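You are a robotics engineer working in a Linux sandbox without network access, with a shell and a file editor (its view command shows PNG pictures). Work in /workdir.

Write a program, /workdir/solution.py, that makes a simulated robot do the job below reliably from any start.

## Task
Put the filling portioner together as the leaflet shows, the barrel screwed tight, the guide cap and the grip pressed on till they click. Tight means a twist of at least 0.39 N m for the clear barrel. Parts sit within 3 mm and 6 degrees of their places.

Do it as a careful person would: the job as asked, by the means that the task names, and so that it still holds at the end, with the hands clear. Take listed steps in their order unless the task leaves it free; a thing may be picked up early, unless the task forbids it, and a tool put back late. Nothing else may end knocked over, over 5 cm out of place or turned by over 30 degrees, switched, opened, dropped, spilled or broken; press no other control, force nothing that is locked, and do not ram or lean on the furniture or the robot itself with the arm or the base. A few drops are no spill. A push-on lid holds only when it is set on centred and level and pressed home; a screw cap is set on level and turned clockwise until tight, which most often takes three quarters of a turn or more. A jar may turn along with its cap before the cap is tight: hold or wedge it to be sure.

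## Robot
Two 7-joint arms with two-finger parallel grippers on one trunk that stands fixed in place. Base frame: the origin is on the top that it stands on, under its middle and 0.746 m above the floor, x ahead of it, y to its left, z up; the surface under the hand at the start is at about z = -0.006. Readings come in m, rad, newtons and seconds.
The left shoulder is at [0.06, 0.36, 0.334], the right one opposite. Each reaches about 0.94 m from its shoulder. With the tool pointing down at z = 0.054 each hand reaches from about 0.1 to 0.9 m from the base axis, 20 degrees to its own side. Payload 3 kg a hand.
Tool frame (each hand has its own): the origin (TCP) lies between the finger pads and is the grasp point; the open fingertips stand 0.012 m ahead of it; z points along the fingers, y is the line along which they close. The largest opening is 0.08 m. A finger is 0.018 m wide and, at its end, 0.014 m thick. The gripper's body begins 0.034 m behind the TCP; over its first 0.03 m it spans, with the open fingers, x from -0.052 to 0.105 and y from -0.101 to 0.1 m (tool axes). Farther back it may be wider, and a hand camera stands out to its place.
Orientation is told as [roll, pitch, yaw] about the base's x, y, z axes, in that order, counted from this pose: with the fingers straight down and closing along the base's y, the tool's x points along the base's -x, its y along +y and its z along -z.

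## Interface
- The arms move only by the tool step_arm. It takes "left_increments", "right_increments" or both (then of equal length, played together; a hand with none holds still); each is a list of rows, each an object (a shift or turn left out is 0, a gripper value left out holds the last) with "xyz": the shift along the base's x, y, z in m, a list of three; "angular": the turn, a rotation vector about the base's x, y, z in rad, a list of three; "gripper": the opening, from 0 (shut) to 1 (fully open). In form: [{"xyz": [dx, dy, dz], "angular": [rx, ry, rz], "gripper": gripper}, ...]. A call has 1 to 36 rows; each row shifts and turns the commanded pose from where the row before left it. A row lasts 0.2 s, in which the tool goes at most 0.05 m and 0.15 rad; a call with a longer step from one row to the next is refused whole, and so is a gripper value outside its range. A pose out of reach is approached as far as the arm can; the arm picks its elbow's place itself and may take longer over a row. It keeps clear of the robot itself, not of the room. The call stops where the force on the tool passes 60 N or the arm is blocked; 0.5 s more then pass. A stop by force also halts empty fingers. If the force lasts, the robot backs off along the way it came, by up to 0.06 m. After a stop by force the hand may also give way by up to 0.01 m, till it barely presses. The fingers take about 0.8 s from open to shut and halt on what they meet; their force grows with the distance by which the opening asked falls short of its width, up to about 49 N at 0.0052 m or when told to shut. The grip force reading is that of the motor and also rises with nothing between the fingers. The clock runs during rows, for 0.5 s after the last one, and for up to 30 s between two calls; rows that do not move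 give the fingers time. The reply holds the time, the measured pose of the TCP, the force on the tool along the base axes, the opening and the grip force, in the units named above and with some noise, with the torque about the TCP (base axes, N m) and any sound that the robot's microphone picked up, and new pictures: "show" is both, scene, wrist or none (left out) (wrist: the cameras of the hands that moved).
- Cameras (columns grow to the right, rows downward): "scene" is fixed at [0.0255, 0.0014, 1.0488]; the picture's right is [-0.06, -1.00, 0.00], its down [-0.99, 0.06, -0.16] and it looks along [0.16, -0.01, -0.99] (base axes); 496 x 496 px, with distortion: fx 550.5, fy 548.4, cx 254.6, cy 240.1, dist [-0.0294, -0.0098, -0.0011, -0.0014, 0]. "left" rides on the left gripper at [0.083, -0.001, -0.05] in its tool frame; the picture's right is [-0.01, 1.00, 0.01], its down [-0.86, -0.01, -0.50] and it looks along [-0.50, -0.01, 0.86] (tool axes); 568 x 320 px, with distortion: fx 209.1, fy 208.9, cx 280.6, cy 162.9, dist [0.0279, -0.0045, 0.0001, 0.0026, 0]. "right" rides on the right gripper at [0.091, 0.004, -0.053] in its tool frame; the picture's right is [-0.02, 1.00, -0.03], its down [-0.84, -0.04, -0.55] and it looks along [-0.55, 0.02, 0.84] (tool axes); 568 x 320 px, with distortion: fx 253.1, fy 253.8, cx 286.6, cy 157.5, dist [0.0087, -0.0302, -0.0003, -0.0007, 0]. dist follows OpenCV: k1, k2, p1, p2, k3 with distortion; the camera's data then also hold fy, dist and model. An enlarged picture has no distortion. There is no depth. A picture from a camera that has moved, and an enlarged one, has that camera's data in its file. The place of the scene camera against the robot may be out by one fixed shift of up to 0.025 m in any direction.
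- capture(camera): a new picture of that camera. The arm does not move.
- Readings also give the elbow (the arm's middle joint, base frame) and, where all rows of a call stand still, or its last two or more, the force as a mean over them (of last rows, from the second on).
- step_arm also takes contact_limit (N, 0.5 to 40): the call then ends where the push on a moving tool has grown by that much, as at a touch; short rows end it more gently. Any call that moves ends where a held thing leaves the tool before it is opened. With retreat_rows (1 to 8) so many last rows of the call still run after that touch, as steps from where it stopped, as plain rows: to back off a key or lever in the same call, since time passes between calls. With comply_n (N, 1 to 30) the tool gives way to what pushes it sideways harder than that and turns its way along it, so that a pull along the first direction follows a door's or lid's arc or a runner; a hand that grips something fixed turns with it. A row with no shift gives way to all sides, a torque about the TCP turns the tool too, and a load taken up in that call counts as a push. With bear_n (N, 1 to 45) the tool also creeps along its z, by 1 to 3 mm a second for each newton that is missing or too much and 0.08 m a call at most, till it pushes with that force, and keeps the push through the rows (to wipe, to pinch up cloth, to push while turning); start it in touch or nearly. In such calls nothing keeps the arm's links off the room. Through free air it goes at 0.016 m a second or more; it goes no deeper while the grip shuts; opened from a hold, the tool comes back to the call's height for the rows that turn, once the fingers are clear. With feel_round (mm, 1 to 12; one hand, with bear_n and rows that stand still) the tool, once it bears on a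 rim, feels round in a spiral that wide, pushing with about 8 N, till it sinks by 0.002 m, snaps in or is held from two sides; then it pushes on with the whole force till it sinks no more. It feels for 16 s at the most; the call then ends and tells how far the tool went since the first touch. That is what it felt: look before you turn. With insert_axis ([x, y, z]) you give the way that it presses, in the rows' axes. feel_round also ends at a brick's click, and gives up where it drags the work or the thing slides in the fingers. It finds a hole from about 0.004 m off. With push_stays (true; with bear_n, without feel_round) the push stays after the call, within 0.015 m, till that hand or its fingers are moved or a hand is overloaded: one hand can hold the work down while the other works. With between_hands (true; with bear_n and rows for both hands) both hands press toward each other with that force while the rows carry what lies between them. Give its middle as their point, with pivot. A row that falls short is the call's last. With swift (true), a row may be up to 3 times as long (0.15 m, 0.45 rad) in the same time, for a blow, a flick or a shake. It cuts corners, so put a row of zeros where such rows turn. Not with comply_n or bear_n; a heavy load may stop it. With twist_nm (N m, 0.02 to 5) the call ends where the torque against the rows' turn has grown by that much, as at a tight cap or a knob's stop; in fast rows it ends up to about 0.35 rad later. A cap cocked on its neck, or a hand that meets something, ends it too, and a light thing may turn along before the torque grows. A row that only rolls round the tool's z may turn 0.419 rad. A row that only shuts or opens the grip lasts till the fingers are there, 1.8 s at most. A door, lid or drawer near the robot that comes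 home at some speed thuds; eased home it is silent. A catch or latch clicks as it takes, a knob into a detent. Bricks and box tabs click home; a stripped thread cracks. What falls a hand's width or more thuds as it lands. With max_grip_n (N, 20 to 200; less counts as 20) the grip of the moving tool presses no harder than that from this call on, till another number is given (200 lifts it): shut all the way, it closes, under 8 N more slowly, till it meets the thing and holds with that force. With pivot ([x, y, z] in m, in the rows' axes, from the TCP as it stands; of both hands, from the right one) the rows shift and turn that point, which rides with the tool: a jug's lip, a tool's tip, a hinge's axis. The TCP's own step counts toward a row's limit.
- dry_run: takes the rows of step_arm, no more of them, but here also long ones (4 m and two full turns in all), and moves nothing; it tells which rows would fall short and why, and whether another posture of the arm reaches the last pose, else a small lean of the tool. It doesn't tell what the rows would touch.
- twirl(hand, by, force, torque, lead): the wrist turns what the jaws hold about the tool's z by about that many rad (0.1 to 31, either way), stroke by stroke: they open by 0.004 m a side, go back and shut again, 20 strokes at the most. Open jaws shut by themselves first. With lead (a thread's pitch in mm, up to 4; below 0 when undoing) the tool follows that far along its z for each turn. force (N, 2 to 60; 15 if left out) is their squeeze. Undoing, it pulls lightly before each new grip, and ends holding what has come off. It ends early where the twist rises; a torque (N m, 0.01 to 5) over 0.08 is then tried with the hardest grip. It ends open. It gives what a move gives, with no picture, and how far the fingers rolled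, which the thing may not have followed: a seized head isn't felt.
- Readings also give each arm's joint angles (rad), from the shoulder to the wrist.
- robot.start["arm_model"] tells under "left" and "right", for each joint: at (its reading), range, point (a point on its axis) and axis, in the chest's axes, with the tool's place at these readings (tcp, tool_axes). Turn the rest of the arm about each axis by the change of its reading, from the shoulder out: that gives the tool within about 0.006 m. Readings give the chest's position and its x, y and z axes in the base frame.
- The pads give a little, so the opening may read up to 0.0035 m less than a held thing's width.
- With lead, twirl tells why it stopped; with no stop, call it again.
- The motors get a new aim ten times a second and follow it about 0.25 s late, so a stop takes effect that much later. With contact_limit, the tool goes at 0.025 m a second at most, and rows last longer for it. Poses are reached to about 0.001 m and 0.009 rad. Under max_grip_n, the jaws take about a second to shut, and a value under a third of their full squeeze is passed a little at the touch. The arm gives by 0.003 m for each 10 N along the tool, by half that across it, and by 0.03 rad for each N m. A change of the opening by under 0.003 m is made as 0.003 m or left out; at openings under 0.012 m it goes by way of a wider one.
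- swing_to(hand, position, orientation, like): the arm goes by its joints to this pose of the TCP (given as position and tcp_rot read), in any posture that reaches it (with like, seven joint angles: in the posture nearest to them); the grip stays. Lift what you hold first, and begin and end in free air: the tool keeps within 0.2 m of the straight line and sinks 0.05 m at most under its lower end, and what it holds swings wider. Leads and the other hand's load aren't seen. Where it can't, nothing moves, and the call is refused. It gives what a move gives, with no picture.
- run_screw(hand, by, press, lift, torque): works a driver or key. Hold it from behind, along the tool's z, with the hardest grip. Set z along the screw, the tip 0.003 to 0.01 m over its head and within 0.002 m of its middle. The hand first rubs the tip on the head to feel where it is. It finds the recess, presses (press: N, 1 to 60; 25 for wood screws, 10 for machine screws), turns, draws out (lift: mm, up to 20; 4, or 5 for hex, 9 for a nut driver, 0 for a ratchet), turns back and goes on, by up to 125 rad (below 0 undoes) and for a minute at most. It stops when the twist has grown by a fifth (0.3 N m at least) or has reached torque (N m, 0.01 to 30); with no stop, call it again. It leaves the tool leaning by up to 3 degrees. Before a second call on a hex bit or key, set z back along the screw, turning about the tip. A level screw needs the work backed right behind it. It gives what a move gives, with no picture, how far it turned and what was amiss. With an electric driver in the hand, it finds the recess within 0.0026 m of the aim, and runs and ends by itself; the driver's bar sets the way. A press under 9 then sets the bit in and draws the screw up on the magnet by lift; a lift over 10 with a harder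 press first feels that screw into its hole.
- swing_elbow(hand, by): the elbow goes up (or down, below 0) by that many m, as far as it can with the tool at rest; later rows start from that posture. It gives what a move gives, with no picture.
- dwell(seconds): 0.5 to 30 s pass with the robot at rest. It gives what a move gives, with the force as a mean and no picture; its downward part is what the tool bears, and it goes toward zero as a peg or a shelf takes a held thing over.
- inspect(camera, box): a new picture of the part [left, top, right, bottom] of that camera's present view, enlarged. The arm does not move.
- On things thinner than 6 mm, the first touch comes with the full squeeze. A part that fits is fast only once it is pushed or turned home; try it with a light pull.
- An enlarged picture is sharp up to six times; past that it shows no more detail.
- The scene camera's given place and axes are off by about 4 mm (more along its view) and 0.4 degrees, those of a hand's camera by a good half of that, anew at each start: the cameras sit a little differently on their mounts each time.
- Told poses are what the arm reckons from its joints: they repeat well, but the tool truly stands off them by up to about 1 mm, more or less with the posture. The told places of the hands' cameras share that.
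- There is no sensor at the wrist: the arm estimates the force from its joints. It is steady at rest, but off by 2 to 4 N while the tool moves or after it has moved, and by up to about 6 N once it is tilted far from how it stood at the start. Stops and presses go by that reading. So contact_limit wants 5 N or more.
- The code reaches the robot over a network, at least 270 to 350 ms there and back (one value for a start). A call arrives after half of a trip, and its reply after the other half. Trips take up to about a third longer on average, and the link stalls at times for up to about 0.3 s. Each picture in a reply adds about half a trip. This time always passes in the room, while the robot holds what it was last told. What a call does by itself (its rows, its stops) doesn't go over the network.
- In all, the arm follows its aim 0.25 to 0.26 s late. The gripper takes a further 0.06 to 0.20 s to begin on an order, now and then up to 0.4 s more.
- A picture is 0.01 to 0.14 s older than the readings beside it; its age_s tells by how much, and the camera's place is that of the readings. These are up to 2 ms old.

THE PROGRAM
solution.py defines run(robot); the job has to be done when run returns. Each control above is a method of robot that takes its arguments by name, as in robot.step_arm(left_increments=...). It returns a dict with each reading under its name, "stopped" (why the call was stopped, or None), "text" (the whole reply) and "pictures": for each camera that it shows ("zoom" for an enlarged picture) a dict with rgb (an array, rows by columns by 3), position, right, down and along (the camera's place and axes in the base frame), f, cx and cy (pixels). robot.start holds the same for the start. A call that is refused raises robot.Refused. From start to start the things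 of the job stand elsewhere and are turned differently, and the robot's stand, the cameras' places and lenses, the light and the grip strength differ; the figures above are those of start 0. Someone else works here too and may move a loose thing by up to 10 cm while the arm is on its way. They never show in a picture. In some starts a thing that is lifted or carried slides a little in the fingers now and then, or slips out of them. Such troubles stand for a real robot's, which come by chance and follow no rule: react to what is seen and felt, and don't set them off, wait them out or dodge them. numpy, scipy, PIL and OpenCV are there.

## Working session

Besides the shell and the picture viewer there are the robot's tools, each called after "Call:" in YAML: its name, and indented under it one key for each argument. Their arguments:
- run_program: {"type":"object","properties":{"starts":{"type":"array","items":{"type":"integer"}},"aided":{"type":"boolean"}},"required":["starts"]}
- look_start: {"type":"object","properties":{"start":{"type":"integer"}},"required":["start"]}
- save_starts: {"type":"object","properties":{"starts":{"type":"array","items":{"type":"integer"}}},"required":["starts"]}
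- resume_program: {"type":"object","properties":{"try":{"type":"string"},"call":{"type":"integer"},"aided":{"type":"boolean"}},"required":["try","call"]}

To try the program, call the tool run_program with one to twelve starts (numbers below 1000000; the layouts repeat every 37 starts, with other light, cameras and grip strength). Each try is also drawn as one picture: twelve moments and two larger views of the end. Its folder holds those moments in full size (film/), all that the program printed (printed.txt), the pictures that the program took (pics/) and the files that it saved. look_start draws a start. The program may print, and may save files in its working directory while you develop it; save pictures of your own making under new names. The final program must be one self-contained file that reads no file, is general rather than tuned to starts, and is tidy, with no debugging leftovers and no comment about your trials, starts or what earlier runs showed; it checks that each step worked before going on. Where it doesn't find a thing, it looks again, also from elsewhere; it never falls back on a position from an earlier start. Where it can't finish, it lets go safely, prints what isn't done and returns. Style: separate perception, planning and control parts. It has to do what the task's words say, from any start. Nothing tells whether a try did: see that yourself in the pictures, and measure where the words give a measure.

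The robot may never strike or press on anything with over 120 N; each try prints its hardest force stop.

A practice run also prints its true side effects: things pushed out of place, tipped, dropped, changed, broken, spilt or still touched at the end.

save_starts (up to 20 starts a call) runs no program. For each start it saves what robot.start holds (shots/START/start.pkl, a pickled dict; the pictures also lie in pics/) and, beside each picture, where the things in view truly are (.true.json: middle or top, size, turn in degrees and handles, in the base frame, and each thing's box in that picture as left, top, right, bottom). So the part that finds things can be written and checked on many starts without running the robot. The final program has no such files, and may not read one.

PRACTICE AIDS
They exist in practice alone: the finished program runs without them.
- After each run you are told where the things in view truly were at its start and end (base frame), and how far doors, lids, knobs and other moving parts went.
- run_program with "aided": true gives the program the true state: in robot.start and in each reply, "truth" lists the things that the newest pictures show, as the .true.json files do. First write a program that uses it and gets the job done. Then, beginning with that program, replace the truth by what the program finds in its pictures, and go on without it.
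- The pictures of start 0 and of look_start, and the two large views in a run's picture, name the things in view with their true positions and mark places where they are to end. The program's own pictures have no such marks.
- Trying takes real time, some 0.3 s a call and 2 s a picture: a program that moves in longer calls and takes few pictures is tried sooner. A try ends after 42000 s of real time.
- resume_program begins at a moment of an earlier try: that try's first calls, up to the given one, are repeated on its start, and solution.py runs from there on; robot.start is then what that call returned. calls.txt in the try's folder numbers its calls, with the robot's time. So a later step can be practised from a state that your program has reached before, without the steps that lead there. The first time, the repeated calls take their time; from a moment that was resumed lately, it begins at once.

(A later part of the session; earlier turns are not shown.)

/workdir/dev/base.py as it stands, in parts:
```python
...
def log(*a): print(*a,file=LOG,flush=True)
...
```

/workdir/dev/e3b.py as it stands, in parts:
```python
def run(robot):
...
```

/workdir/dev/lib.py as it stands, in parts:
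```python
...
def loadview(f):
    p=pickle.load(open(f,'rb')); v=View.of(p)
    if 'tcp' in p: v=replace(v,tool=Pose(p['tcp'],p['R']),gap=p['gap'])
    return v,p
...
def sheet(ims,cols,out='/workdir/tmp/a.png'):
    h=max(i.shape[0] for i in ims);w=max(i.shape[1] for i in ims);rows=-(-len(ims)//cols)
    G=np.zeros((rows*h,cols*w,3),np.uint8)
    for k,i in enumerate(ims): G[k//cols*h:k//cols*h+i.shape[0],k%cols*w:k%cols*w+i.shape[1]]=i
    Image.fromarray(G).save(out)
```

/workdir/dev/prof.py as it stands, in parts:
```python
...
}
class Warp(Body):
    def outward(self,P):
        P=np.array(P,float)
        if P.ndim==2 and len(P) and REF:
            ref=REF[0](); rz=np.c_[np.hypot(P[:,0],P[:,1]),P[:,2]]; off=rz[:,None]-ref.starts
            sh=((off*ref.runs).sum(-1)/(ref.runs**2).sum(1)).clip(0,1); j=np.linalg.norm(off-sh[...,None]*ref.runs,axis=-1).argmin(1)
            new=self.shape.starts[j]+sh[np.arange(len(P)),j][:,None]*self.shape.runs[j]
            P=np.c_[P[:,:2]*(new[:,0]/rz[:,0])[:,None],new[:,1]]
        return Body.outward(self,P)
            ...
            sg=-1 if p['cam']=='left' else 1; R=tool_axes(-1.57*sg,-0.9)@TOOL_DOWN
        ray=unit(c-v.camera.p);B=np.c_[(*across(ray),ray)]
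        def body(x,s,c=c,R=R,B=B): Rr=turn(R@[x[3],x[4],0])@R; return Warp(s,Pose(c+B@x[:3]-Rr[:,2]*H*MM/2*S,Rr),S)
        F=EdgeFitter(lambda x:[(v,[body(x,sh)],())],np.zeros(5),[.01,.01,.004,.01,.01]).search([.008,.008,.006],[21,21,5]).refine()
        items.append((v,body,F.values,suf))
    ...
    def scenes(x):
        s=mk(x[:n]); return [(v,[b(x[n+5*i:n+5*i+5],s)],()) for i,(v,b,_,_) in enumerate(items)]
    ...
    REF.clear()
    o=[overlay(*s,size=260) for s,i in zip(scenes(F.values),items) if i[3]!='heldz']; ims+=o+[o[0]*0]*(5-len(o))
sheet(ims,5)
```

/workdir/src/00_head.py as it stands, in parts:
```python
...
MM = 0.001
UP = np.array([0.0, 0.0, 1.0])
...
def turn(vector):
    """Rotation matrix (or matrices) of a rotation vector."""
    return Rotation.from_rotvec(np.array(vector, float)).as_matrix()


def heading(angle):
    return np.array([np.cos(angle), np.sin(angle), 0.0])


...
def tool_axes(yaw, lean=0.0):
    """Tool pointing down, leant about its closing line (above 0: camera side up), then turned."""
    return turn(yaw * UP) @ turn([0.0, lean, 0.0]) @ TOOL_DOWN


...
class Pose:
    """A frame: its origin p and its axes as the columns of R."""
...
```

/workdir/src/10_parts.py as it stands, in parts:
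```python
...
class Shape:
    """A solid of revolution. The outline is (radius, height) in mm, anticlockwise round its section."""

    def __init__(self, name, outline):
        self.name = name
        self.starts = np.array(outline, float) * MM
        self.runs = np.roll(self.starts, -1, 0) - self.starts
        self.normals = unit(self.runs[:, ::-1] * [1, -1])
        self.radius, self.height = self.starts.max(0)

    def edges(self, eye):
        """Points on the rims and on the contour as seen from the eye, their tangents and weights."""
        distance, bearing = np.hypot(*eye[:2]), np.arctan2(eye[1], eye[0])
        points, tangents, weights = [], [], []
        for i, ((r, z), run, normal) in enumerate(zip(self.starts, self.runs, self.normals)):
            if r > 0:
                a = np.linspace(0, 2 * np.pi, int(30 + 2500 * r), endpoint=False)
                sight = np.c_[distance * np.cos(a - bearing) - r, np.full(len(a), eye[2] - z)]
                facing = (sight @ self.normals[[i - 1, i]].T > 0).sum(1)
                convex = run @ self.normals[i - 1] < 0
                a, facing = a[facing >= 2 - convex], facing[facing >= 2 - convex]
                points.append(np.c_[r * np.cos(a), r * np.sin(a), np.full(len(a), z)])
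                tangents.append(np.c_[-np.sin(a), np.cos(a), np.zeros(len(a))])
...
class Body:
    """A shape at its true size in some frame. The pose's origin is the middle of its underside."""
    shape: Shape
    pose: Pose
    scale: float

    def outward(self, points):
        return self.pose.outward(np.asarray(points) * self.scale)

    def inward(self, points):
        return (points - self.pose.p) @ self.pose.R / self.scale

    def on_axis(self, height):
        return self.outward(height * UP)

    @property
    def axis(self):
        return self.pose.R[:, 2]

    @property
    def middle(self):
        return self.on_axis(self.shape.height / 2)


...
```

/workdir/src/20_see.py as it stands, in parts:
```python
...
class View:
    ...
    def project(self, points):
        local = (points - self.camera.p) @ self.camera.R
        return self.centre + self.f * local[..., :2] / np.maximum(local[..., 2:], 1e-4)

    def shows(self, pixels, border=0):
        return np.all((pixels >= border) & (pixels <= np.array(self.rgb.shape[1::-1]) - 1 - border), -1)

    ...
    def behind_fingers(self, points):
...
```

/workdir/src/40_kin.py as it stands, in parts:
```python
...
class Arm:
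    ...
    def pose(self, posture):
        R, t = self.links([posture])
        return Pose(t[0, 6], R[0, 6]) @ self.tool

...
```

View /workdir/tmp/a.png

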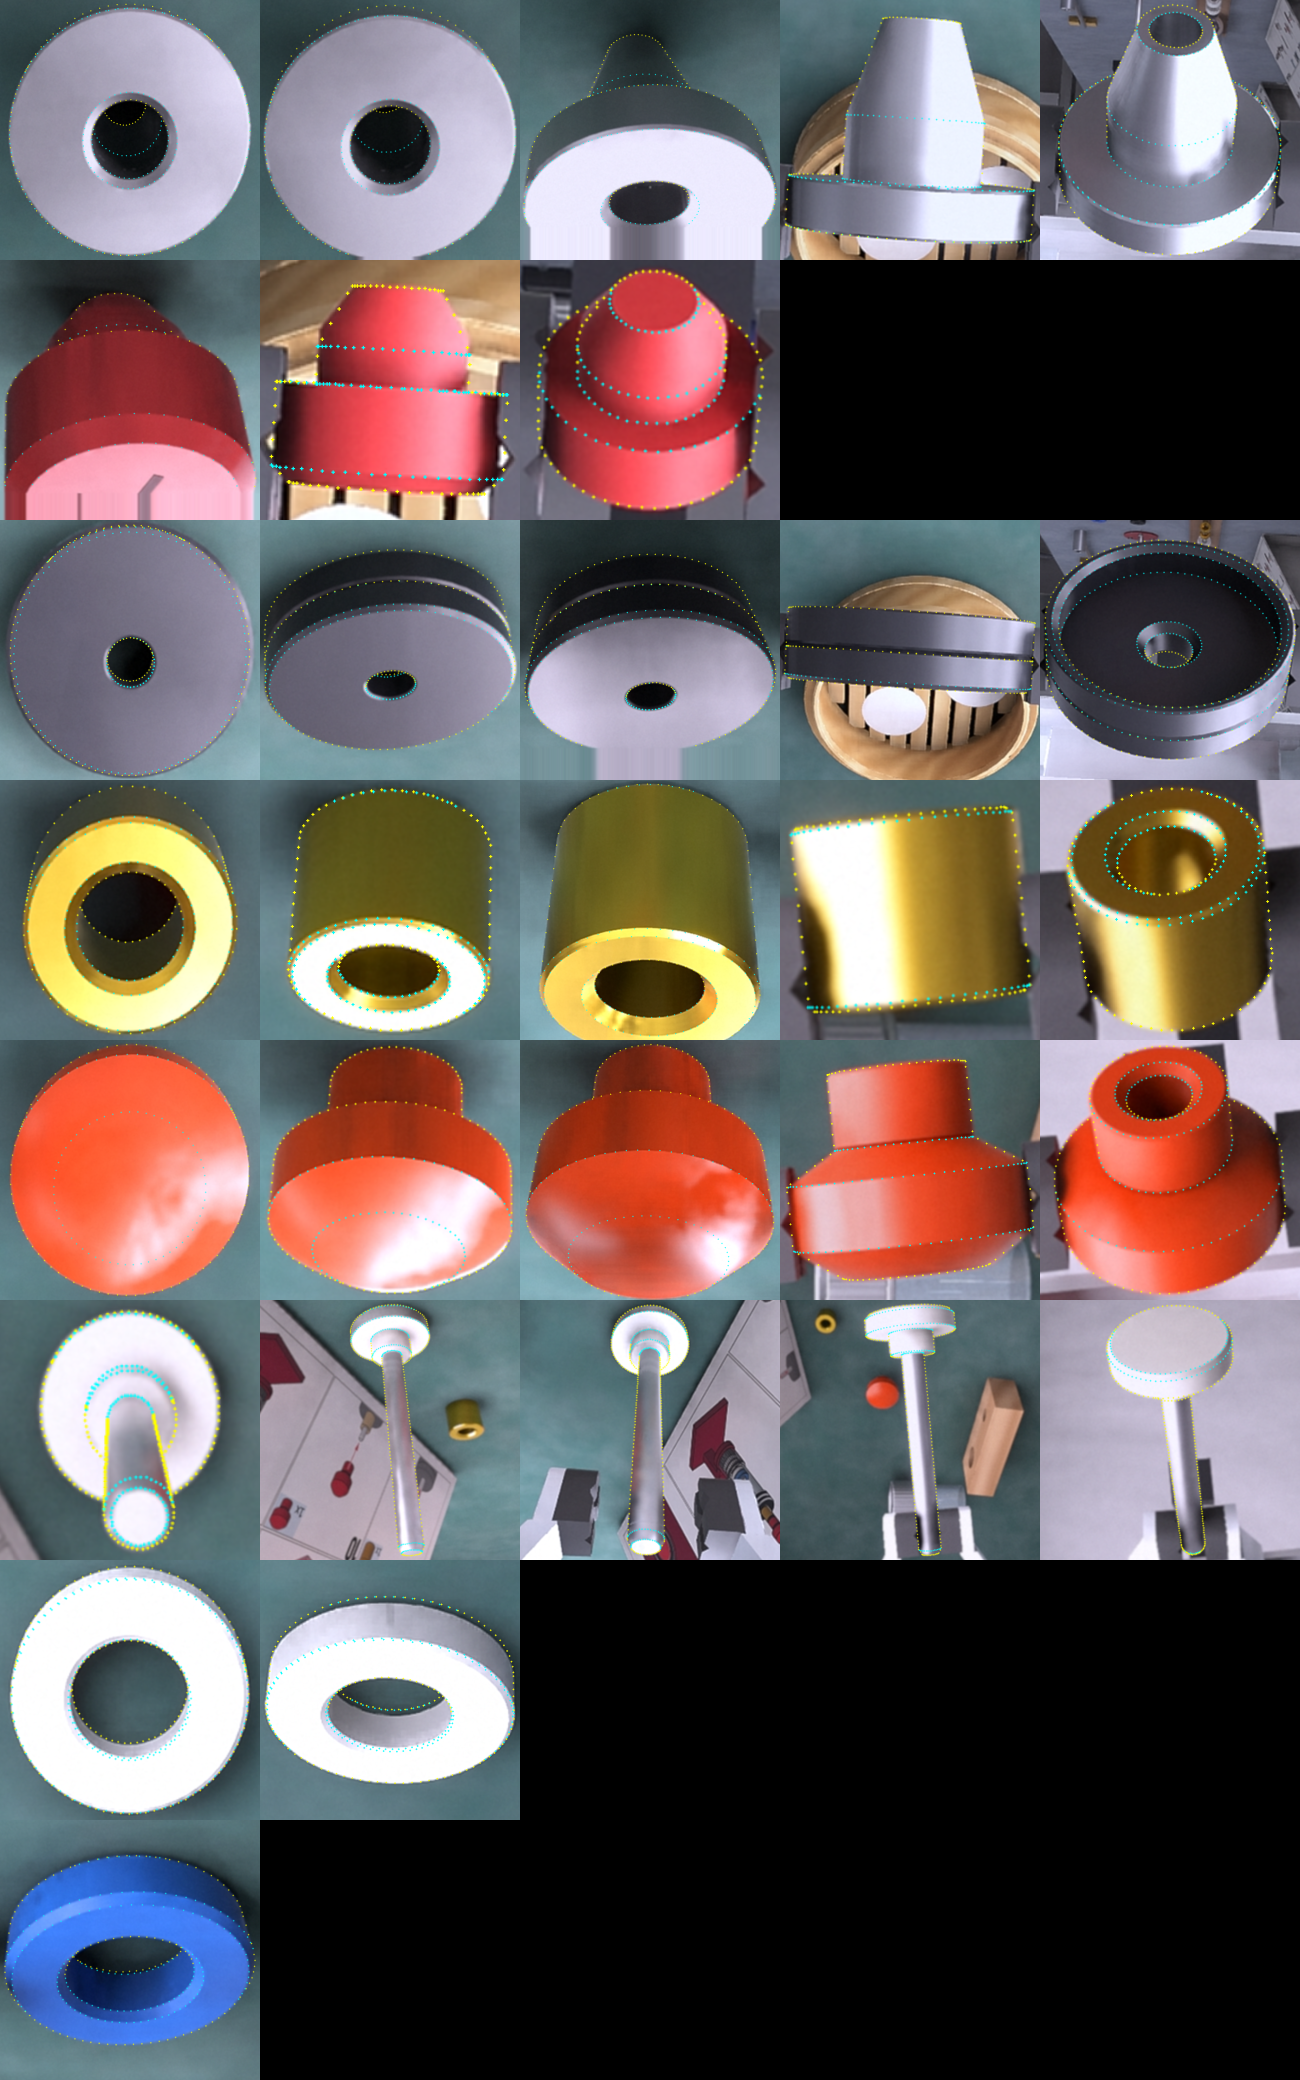

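```bash
cd /workdir && python3 - <<'E'
s=open('/workdir/dev/prof.py').read()
s=s.replace("}\nclass Warp","""'ringw':('white seal ring',9.5,0,dict(a=11.1,k=1.2,m=1.2,n=.3,o=.3),'[(a+m,0),(22.2-k,0),(22.2,k),(22.2,9.5-n),(22.2-n,9.5),(a+o,9.5),(a,9.5-o),(a,m)]'),
'nozzles':('steel nozzle',39,.040,dict(a=5,b=7.3,c=13,d=18,e=30,g=9,h=7.35,i=1.5,k=1,m=.3),'[(a,0),(b,0),(c,d),(c,e),(22.8-k,e),(22.8,e+k),(22.8,39-m),(22.8-m,39),(g,39),(h,39-i),(h,20)]'),
'barrelc':('clear barrel',100,0,dict(a=26,b=24,c=2,R=29.2,e=36,f=25,g=21,h=22,i=30,j=11,k=1,l=33,m=.5,n=2),'[(a,0),(R-k,0),(R,k),(R,e-k),(R-k,e),(f,e),(f,100-m),(f-m,100),(h,100),(g,100-n),(g,l),(j,l),(j,i),(b,i),(b,c)]'),
'standp':('portioner stand',84,0,dict(a=13.6,R=34,b=58,c=70,d=23.5,k=1.2,m=1.2),'[(a,b),(R,b),(R,c),(d,c),(d,84-k),(d-k,84),(a+m,84),(a,84-m)]'),
}
class Warp""")
s=s.replace("        ray=unit","""        if tag=='barrelc':
            t=p['truth'][name]; print(suf,t['yaw'],t['tilt'])
            R=turn(UP*np.radians(168))@turn([0,np.radians(94),0])
            if 'side' in suf: R=tool_axes(-1.57,-0.9)@tool_axes(np.radians(-12)).T@R
            if suf in('prez','heldz'): continue
        ray=unit""").replace("[.01,.01,.004,.01,.01]","[.01,.01,.004]+[.1 if tag=='barrelc' else .01]*2").replace("size=260","size=420").replace("    ims+=","    ims+=").replace("ims+=o+[o[0]*0]*(5-len(o))","ims+=o if tag in('barrelc','standp','ringw') else []").replace("sheet(ims,5)","sheet(ims,4)")
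s+='''
ims=[]
for v,b,_ in scenes(F.values):
    im=cv2.resize(np.ascontiguousarray(v.rgb),None,fx=1.6,fy=1.6); B=Body(b[0].shape,Pose(b[0].pose.p,turn(UP*np.radians(-111))),S)
    for lo,hi in [((-65,-70,0),(65,70,10)),((-17,44,10),(17,66,76)),((-17,28,58),(17,44,70))]:
        C=np.array(list(itertools.product(*zip(lo,hi))))*MM; uv=(v.project(B.outward(C))*1.6).astype(int)
        for i in range(8):
            for j in (1,2,4):
                if i&j: cv2.line(im,tuple(uv[i]),tuple(uv[i-j]),(255,255,0),1)
    ims.append(im)
sheet(ims,2,'/workdir/tmp/b.png')
'''
open('/workdir/dev/prof.py','w').write(s)
E
python3 dev/prof.py ringw nozzles barrelc standp
```

```text
ringw a=11.12(0.12) k=2.04(0.14) m=1.97(0.21) n=0.01(0.07) o=-0.11(0.29) 0.98
nozzles a=5.07(0.07) b=7.35(0.06) c=12.96(0.05) d=18.06(0.20) e=29.95(0.06) g=8.96(0.04) h=7.33(0.03) i=1.43(0.07) k=0.03(0.06) m=0.02(0.03) 0.85
az 168.0 94
bz 168.0 94
prez 168.0 94
heldz 168.0 94
side0z 90.0 146
side1z 90.0 146
barrelc a=27.06(0.11) b=25.22(0.10) c=2.23(0.20) R=29.58(0.08) e=34.10(0.10) f=25.27(0.06) g=21.47(0.42) h=22.00(1.00) i=30.06(0.39) j=12.30(0.09) k=0.17(0.07) l=32.17(0.86) m=0.18(0.21) n=2.06(0.99) 0.67
standp a=14.13(0.17) R=33.97(0.34) b=59.66(0.44) c=70.85(0.23) d=24.15(0.25) k=0.20(0.14) m=0.24(0.17) 0.64
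```

View /workdir/tmp/a.png

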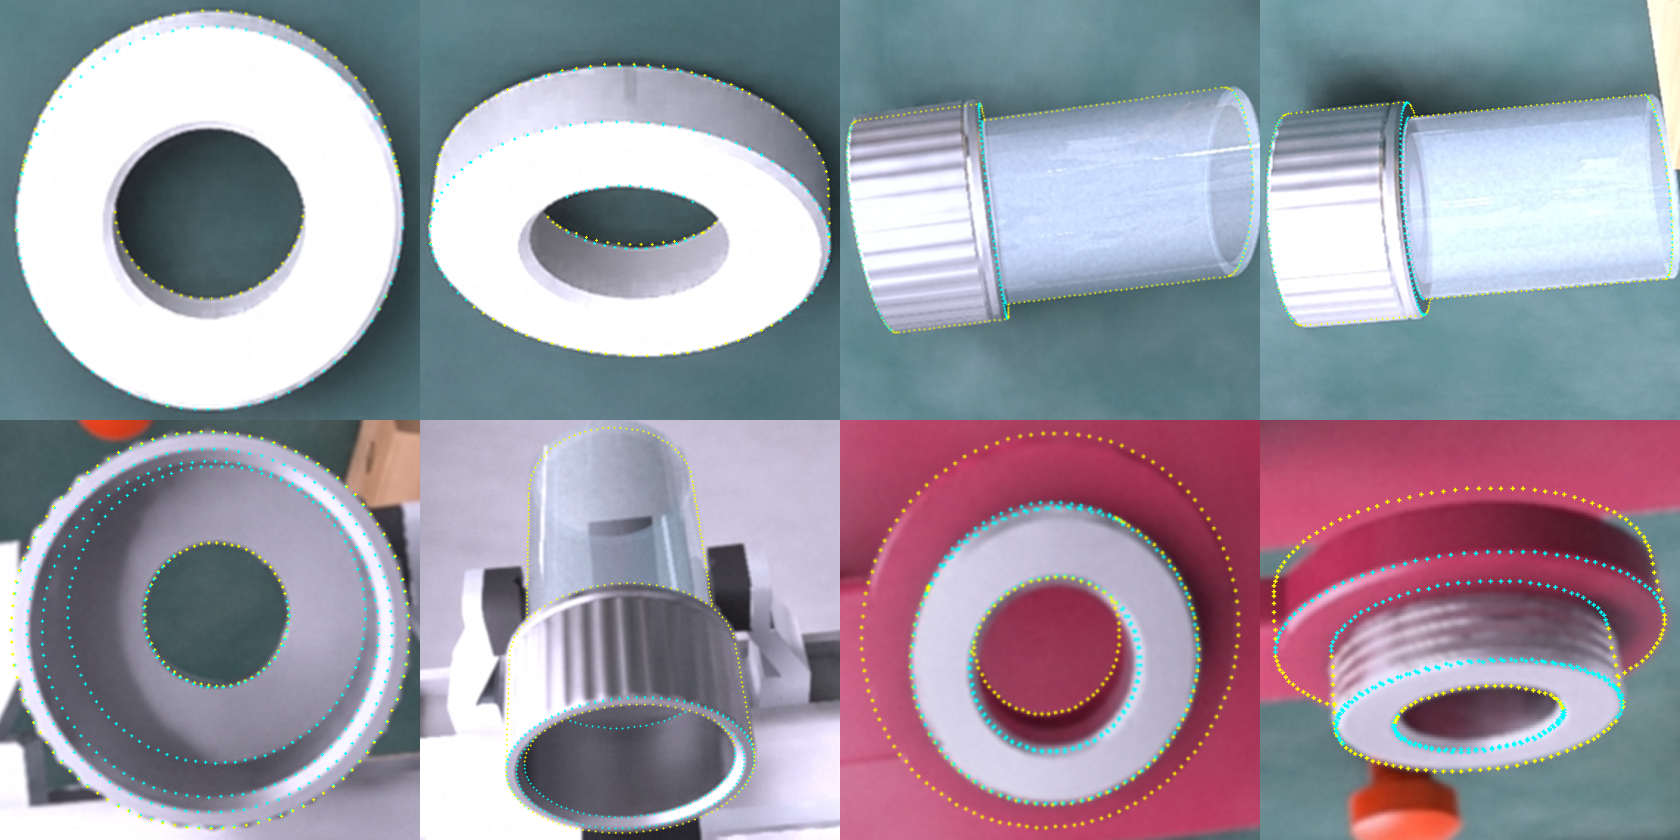

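View /workdir/tmp/b.png

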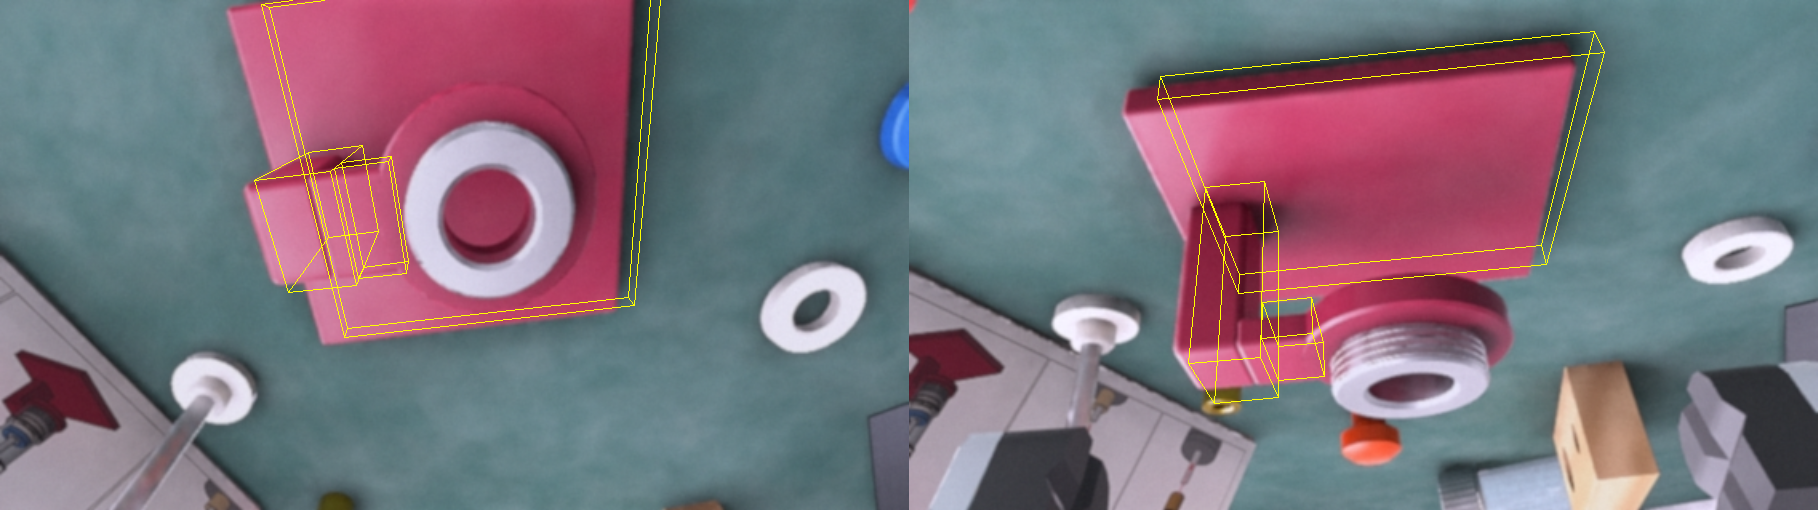

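```bash
cd /workdir && python3 - <<'E'
s=open('/workdir/src/10_parts.py').read()
s=s.replace('''    """A solid of revolution. The outline is (radius, height) in mm, anticlockwise round its section."""

    def __init__(self, name, outline):
        self.name = name
''','''    """A solid of revolution at its nominal size, perhaps with some blocks beside it.

    The outline is (radius, height) in mm, anticlockwise round its section; a block is two opposite corners.
    """

    def __init__(self, name, colour, outline, blocks=()):
        self.name, self.colour = name, colour
        self.blocks = np.reshape(blocks, (-1, 2, 3)) * MM
''').replace('''        self.radius, self.height = self.starts.max(0)
''','''        self.radius, self.height = self.starts.max(0)
        self.drums = [np.array([start, start + run]) for start, run in zip(self.starts, self.runs) if run[1] > 0]
        ring = np.array([heading(a) for a in np.arange(20) * np.pi / 10])
        self.pieces = [np.concatenate([r * ring + z * UP for r, z in drum]) for drum in self.drums]
        self.pieces += [np.array(list(itertools.product(*block.T))) for block in self.blocks]

    def distance(self, points):
        """From each point to the solid with its holes filled; below zero inside."""
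        radial = np.hypot(points[..., 0], points[..., 1])
        gaps = [np.stack([radial - d[:, 0].max(), abs(points[..., 2] - d[:, 1].mean()) - np.ptp(d[:, 1]) / 2], -1)
                for d in self.drums]
        gaps += [abs(points - block.mean(0)) - np.ptp(block, 0) / 2 for block in self.blocks]
        return np.min([np.linalg.norm(np.maximum(g, 0), axis=-1) + np.minimum(g.max(-1), 0) for g in gaps], 0)
''')
s=s.replace('''    @property
    def axis(self):''','''    def distance(self, points):
        return self.scale * self.shape.distance(self.inward(points))

    def moved(self, by):
        return replace(self, pose=by @ self.pose)

    @property
    def axis(self):''')
s+='''
STAND = Shape("stand", "red",
              [(13.6, 60), (32, 60), (32, 70), (23.8, 70), (23.8, 84), (14.1, 84), (13.6, 83)],
              [[(-65, -60, 0), (65, 80, 12)], [(-18, 48, 12), (18, 68, 72)], [(-17, 28, 60), (17, 48, 70)]])
NOZZLE = Shape("steel nozzle", "steel",
               [(5, 0), (7.3, 0), (13, 18), (13, 30), (22.8, 30), (22.8, 39), (9, 39), (7.35, 37.5), (7.35, 20)])
VALVE = Shape("red valve", "red",
              [(0, 0), (4.1, 0), (6.9, 5.6), (6.9, 9), (10.45, 9), (10.45, 16.5), (8.9, 18), (0, 18)])
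SEAL = Shape("white seal ring", "white",
             [(13.1, 0), (20.2, 0), (22.2, 2), (22.2, 9.5), (11.1, 9.5), (11.1, 2)])
BARREL = Shape("clear barrel", "clear",
               [(27, 0), (29.4, 0), (29.4, 34), (25.1, 34), (25.1, 100), (22, 100), (21, 98), (21, 33),
                (12.3, 33), (12.3, 30), (25.2, 30), (25.2, 2.2)])
PISTON = Shape("piston", "white",
               [(0, 0), (18.5, 0), (19.85, 1.5), (19.85, 8), (9.8, 8), (9.8, 18), (5, 18), (5, 105), (4, 107), (0, 107)])
RING = Shape("blue piston ring", "blue",
             [(11.65, 0), (18.75, 0), (20, 1.25), (20, 7.75), (18.75, 9), (11.65, 9), (10.4, 7.75), (10.4, 1.25)])
CAP = Shape("black guide cap", "black",
            [(27, 0), (28.5, 0), (28.5, 15), (27.5, 16), (5.65, 16), (5.65, 10), (7.6, 8), (25.5, 8), (25.5, 1.5)])
SLEEVE = Shape("brass portion sleeve", "yellow",
               [(6.75, 0), (10.5, 0), (11, 0.5), (11, 17.5), (10.5, 18), (6.75, 18), (5.5, 16.75), (5.5, 1.25)])
GRIP = Shape("red piston grip", "red",
             [(6.9, 0), (11, 0), (11, 12), (19, 17), (19, 27), (12, 32), (0, 32), (0, 13), (5.3, 13), (5.3, 1.5)])
PARTS = (NOZZLE, VALVE, SEAL, BARREL, PISTON, RING, CAP, SLEEVE, GRIP)

'''
open('/workdir/src/10_parts.py','w').write(s)
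E
cat > dev/seg0.py <<'E'
exec(open('/workdir/dev/lib.py').read())
import collections
N={s.name:s for s in PARTS}; N['portioner stand']=STAND
pt={'steel nozzle':(16,39),'red valve':(5,18),'white seal ring':(16.5,9.5),'piston':(15,8),'blue piston ring':(15,9),'black guide cap':(17,16),'brass portion sleeve':(8.5,18),'red piston grip':(8,32),'portioner stand':(52,12)}
D=collections.defaultdict(list)
for s in range(12):
    T=json.load(open(f'/workdir/runs/007_start{s}/truth.json')); z0=T['portioner stand']['foot_top_z'][0]; row=[]
    for f in sorted(glob.glob(f'/workdir/runs/007_start{s}/v_[lr]*.pkl')):
        v,p=loadview(f); c=np.log(cv2.GaussianBlur(v.rgb.astype(np.float32),(0,0),.7)+8)
        F=np.stack([c[...,1]-c[...,0],c[...,1]-c[...,2],c[...,1]],-1)
        g=np.stack(np.meshgrid(np.arange(.15,.5,.01),np.arange(-.45,.45,.01),[z0]),-1).reshape(-1,3); uv=v.project(g); uv=uv[v.shows(uv)].astype(int)
        t=F[uv[:,1],uv[:,0]]; m=np.median(t,0); row.append(m); D['mad'].append(np.median(abs(t-m),0))
        for n,tt in T.items():
            if n in pt: P=np.array([np.r_[tt['centre'][:2],z0]+heading(a)*pt[n][0]*MM+UP*pt[n][1]*MM for a in range(12)])
            elif n=='clear barrel': P=np.array([np.array(tt['centre'])+heading(np.radians(tt['yaw']))*.02+heading(a)*.008 for a in range(12)])
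            else: continue
            uv=v.project(P)
            if v.shows(uv,3).all() and not v.behind_fingers(P).any():
                uv=np.round(uv).astype(int); D[n].append(np.median(F[uv[:,1],uv[:,0]],0)-m)
    print(s,np.mean(row[:5],0).round(2),np.mean(row[5:],0).round(2),np.std(row[:5],0).round(2))
for n in D: print(n,*[np.percentile(D[n],q,axis=0).round(2) for q in (4,50,96)])
E
python3 dev/seg0.py
```

```text
0 [0.15 0.09 4.59] [0.21 0.11 4.59] [0.01 0.   0.08]
1 [0.2  0.02 4.55] [ 0.18 -0.02  4.58] [0.01 0.   0.13]
2 [0.09 0.07 4.61] [0.19 0.05 4.59] [0.04 0.01 0.05]
3 [ 0.12 -0.03  4.64] [ 0.12 -0.04  4.6 ] [0.01 0.   0.1 ]
4 [ 0.16 -0.05  4.74] [ 0.2  -0.1   4.67] [0.01 0.   0.09]
5 [0.18 0.12 4.75] [0.18 0.08 4.68] [0.01 0.   0.07]
6 [0.23 0.12 4.71] [0.13 0.09 4.54] [0.02 0.   0.04]
7 [0.28 0.13 4.76] [0.23 0.07 4.68] [0.01 0.01 0.12]
8 [ 0.23 -0.06  4.66] [ 0.17 -0.09  4.63] [0.01 0.   0.05]
9 [0.18 0.06 4.83] [0.18 0.02 4.73] [0.03 0.01 0.08]
10 [0.29 0.12 4.85] [0.27 0.06 4.73] [0.01 0.   0.1 ]
11 [ 0.22 -0.05  4.61] [ 0.19 -0.02  4.61] [0.   0.   0.07]
mad [0.02 0.01 0.08] [0.03 0.01 0.11] [0.1  0.03 0.23]
portioner stand [-1.35 -0.41 -0.69] [-1.06 -0.13 -0.42] [-0.68  0.14  0.06]
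red valve [-1.26 -0.26 -0.39] [-0.96 -0.06 -0.15] [-0.67  0.22  0.16]
white seal ring [-0.25 -0.11  0.45] [-0.18 -0.02  0.77] [-0.13  0.05  0.94]
piston [-0.26 -0.1   0.48] [-0.19 -0.03  0.7 ] [-0.13  0.06  0.9 ]
blue piston ring [ 0.05 -0.57 -0.12] [ 0.27 -0.46  0.2 ] [ 0.44 -0.31  0.47]
clear barrel [-0.18 -0.14  0.32] [-0.12 -0.07  0.57] [-0.08 -0.01  0.79]
black guide cap [-0.26 -0.17 -0.58] [-0.19 -0.1  -0.26] [-0.13 -0.01  0.3 ]
red piston grip [-1.37 -0.25 -0.4 ] [-1.1  -0.02 -0.18] [-0.49  0.56  0.72]
steel nozzle [-0.27 -0.14  0.27] [-0.19 -0.06  0.63] [-0.13  0.05  0.94]
brass portion sleeve [-0.4   0.08 -0.19] [-0.29  0.41  0.2 ] [-0.18  0.69  0.64]
```

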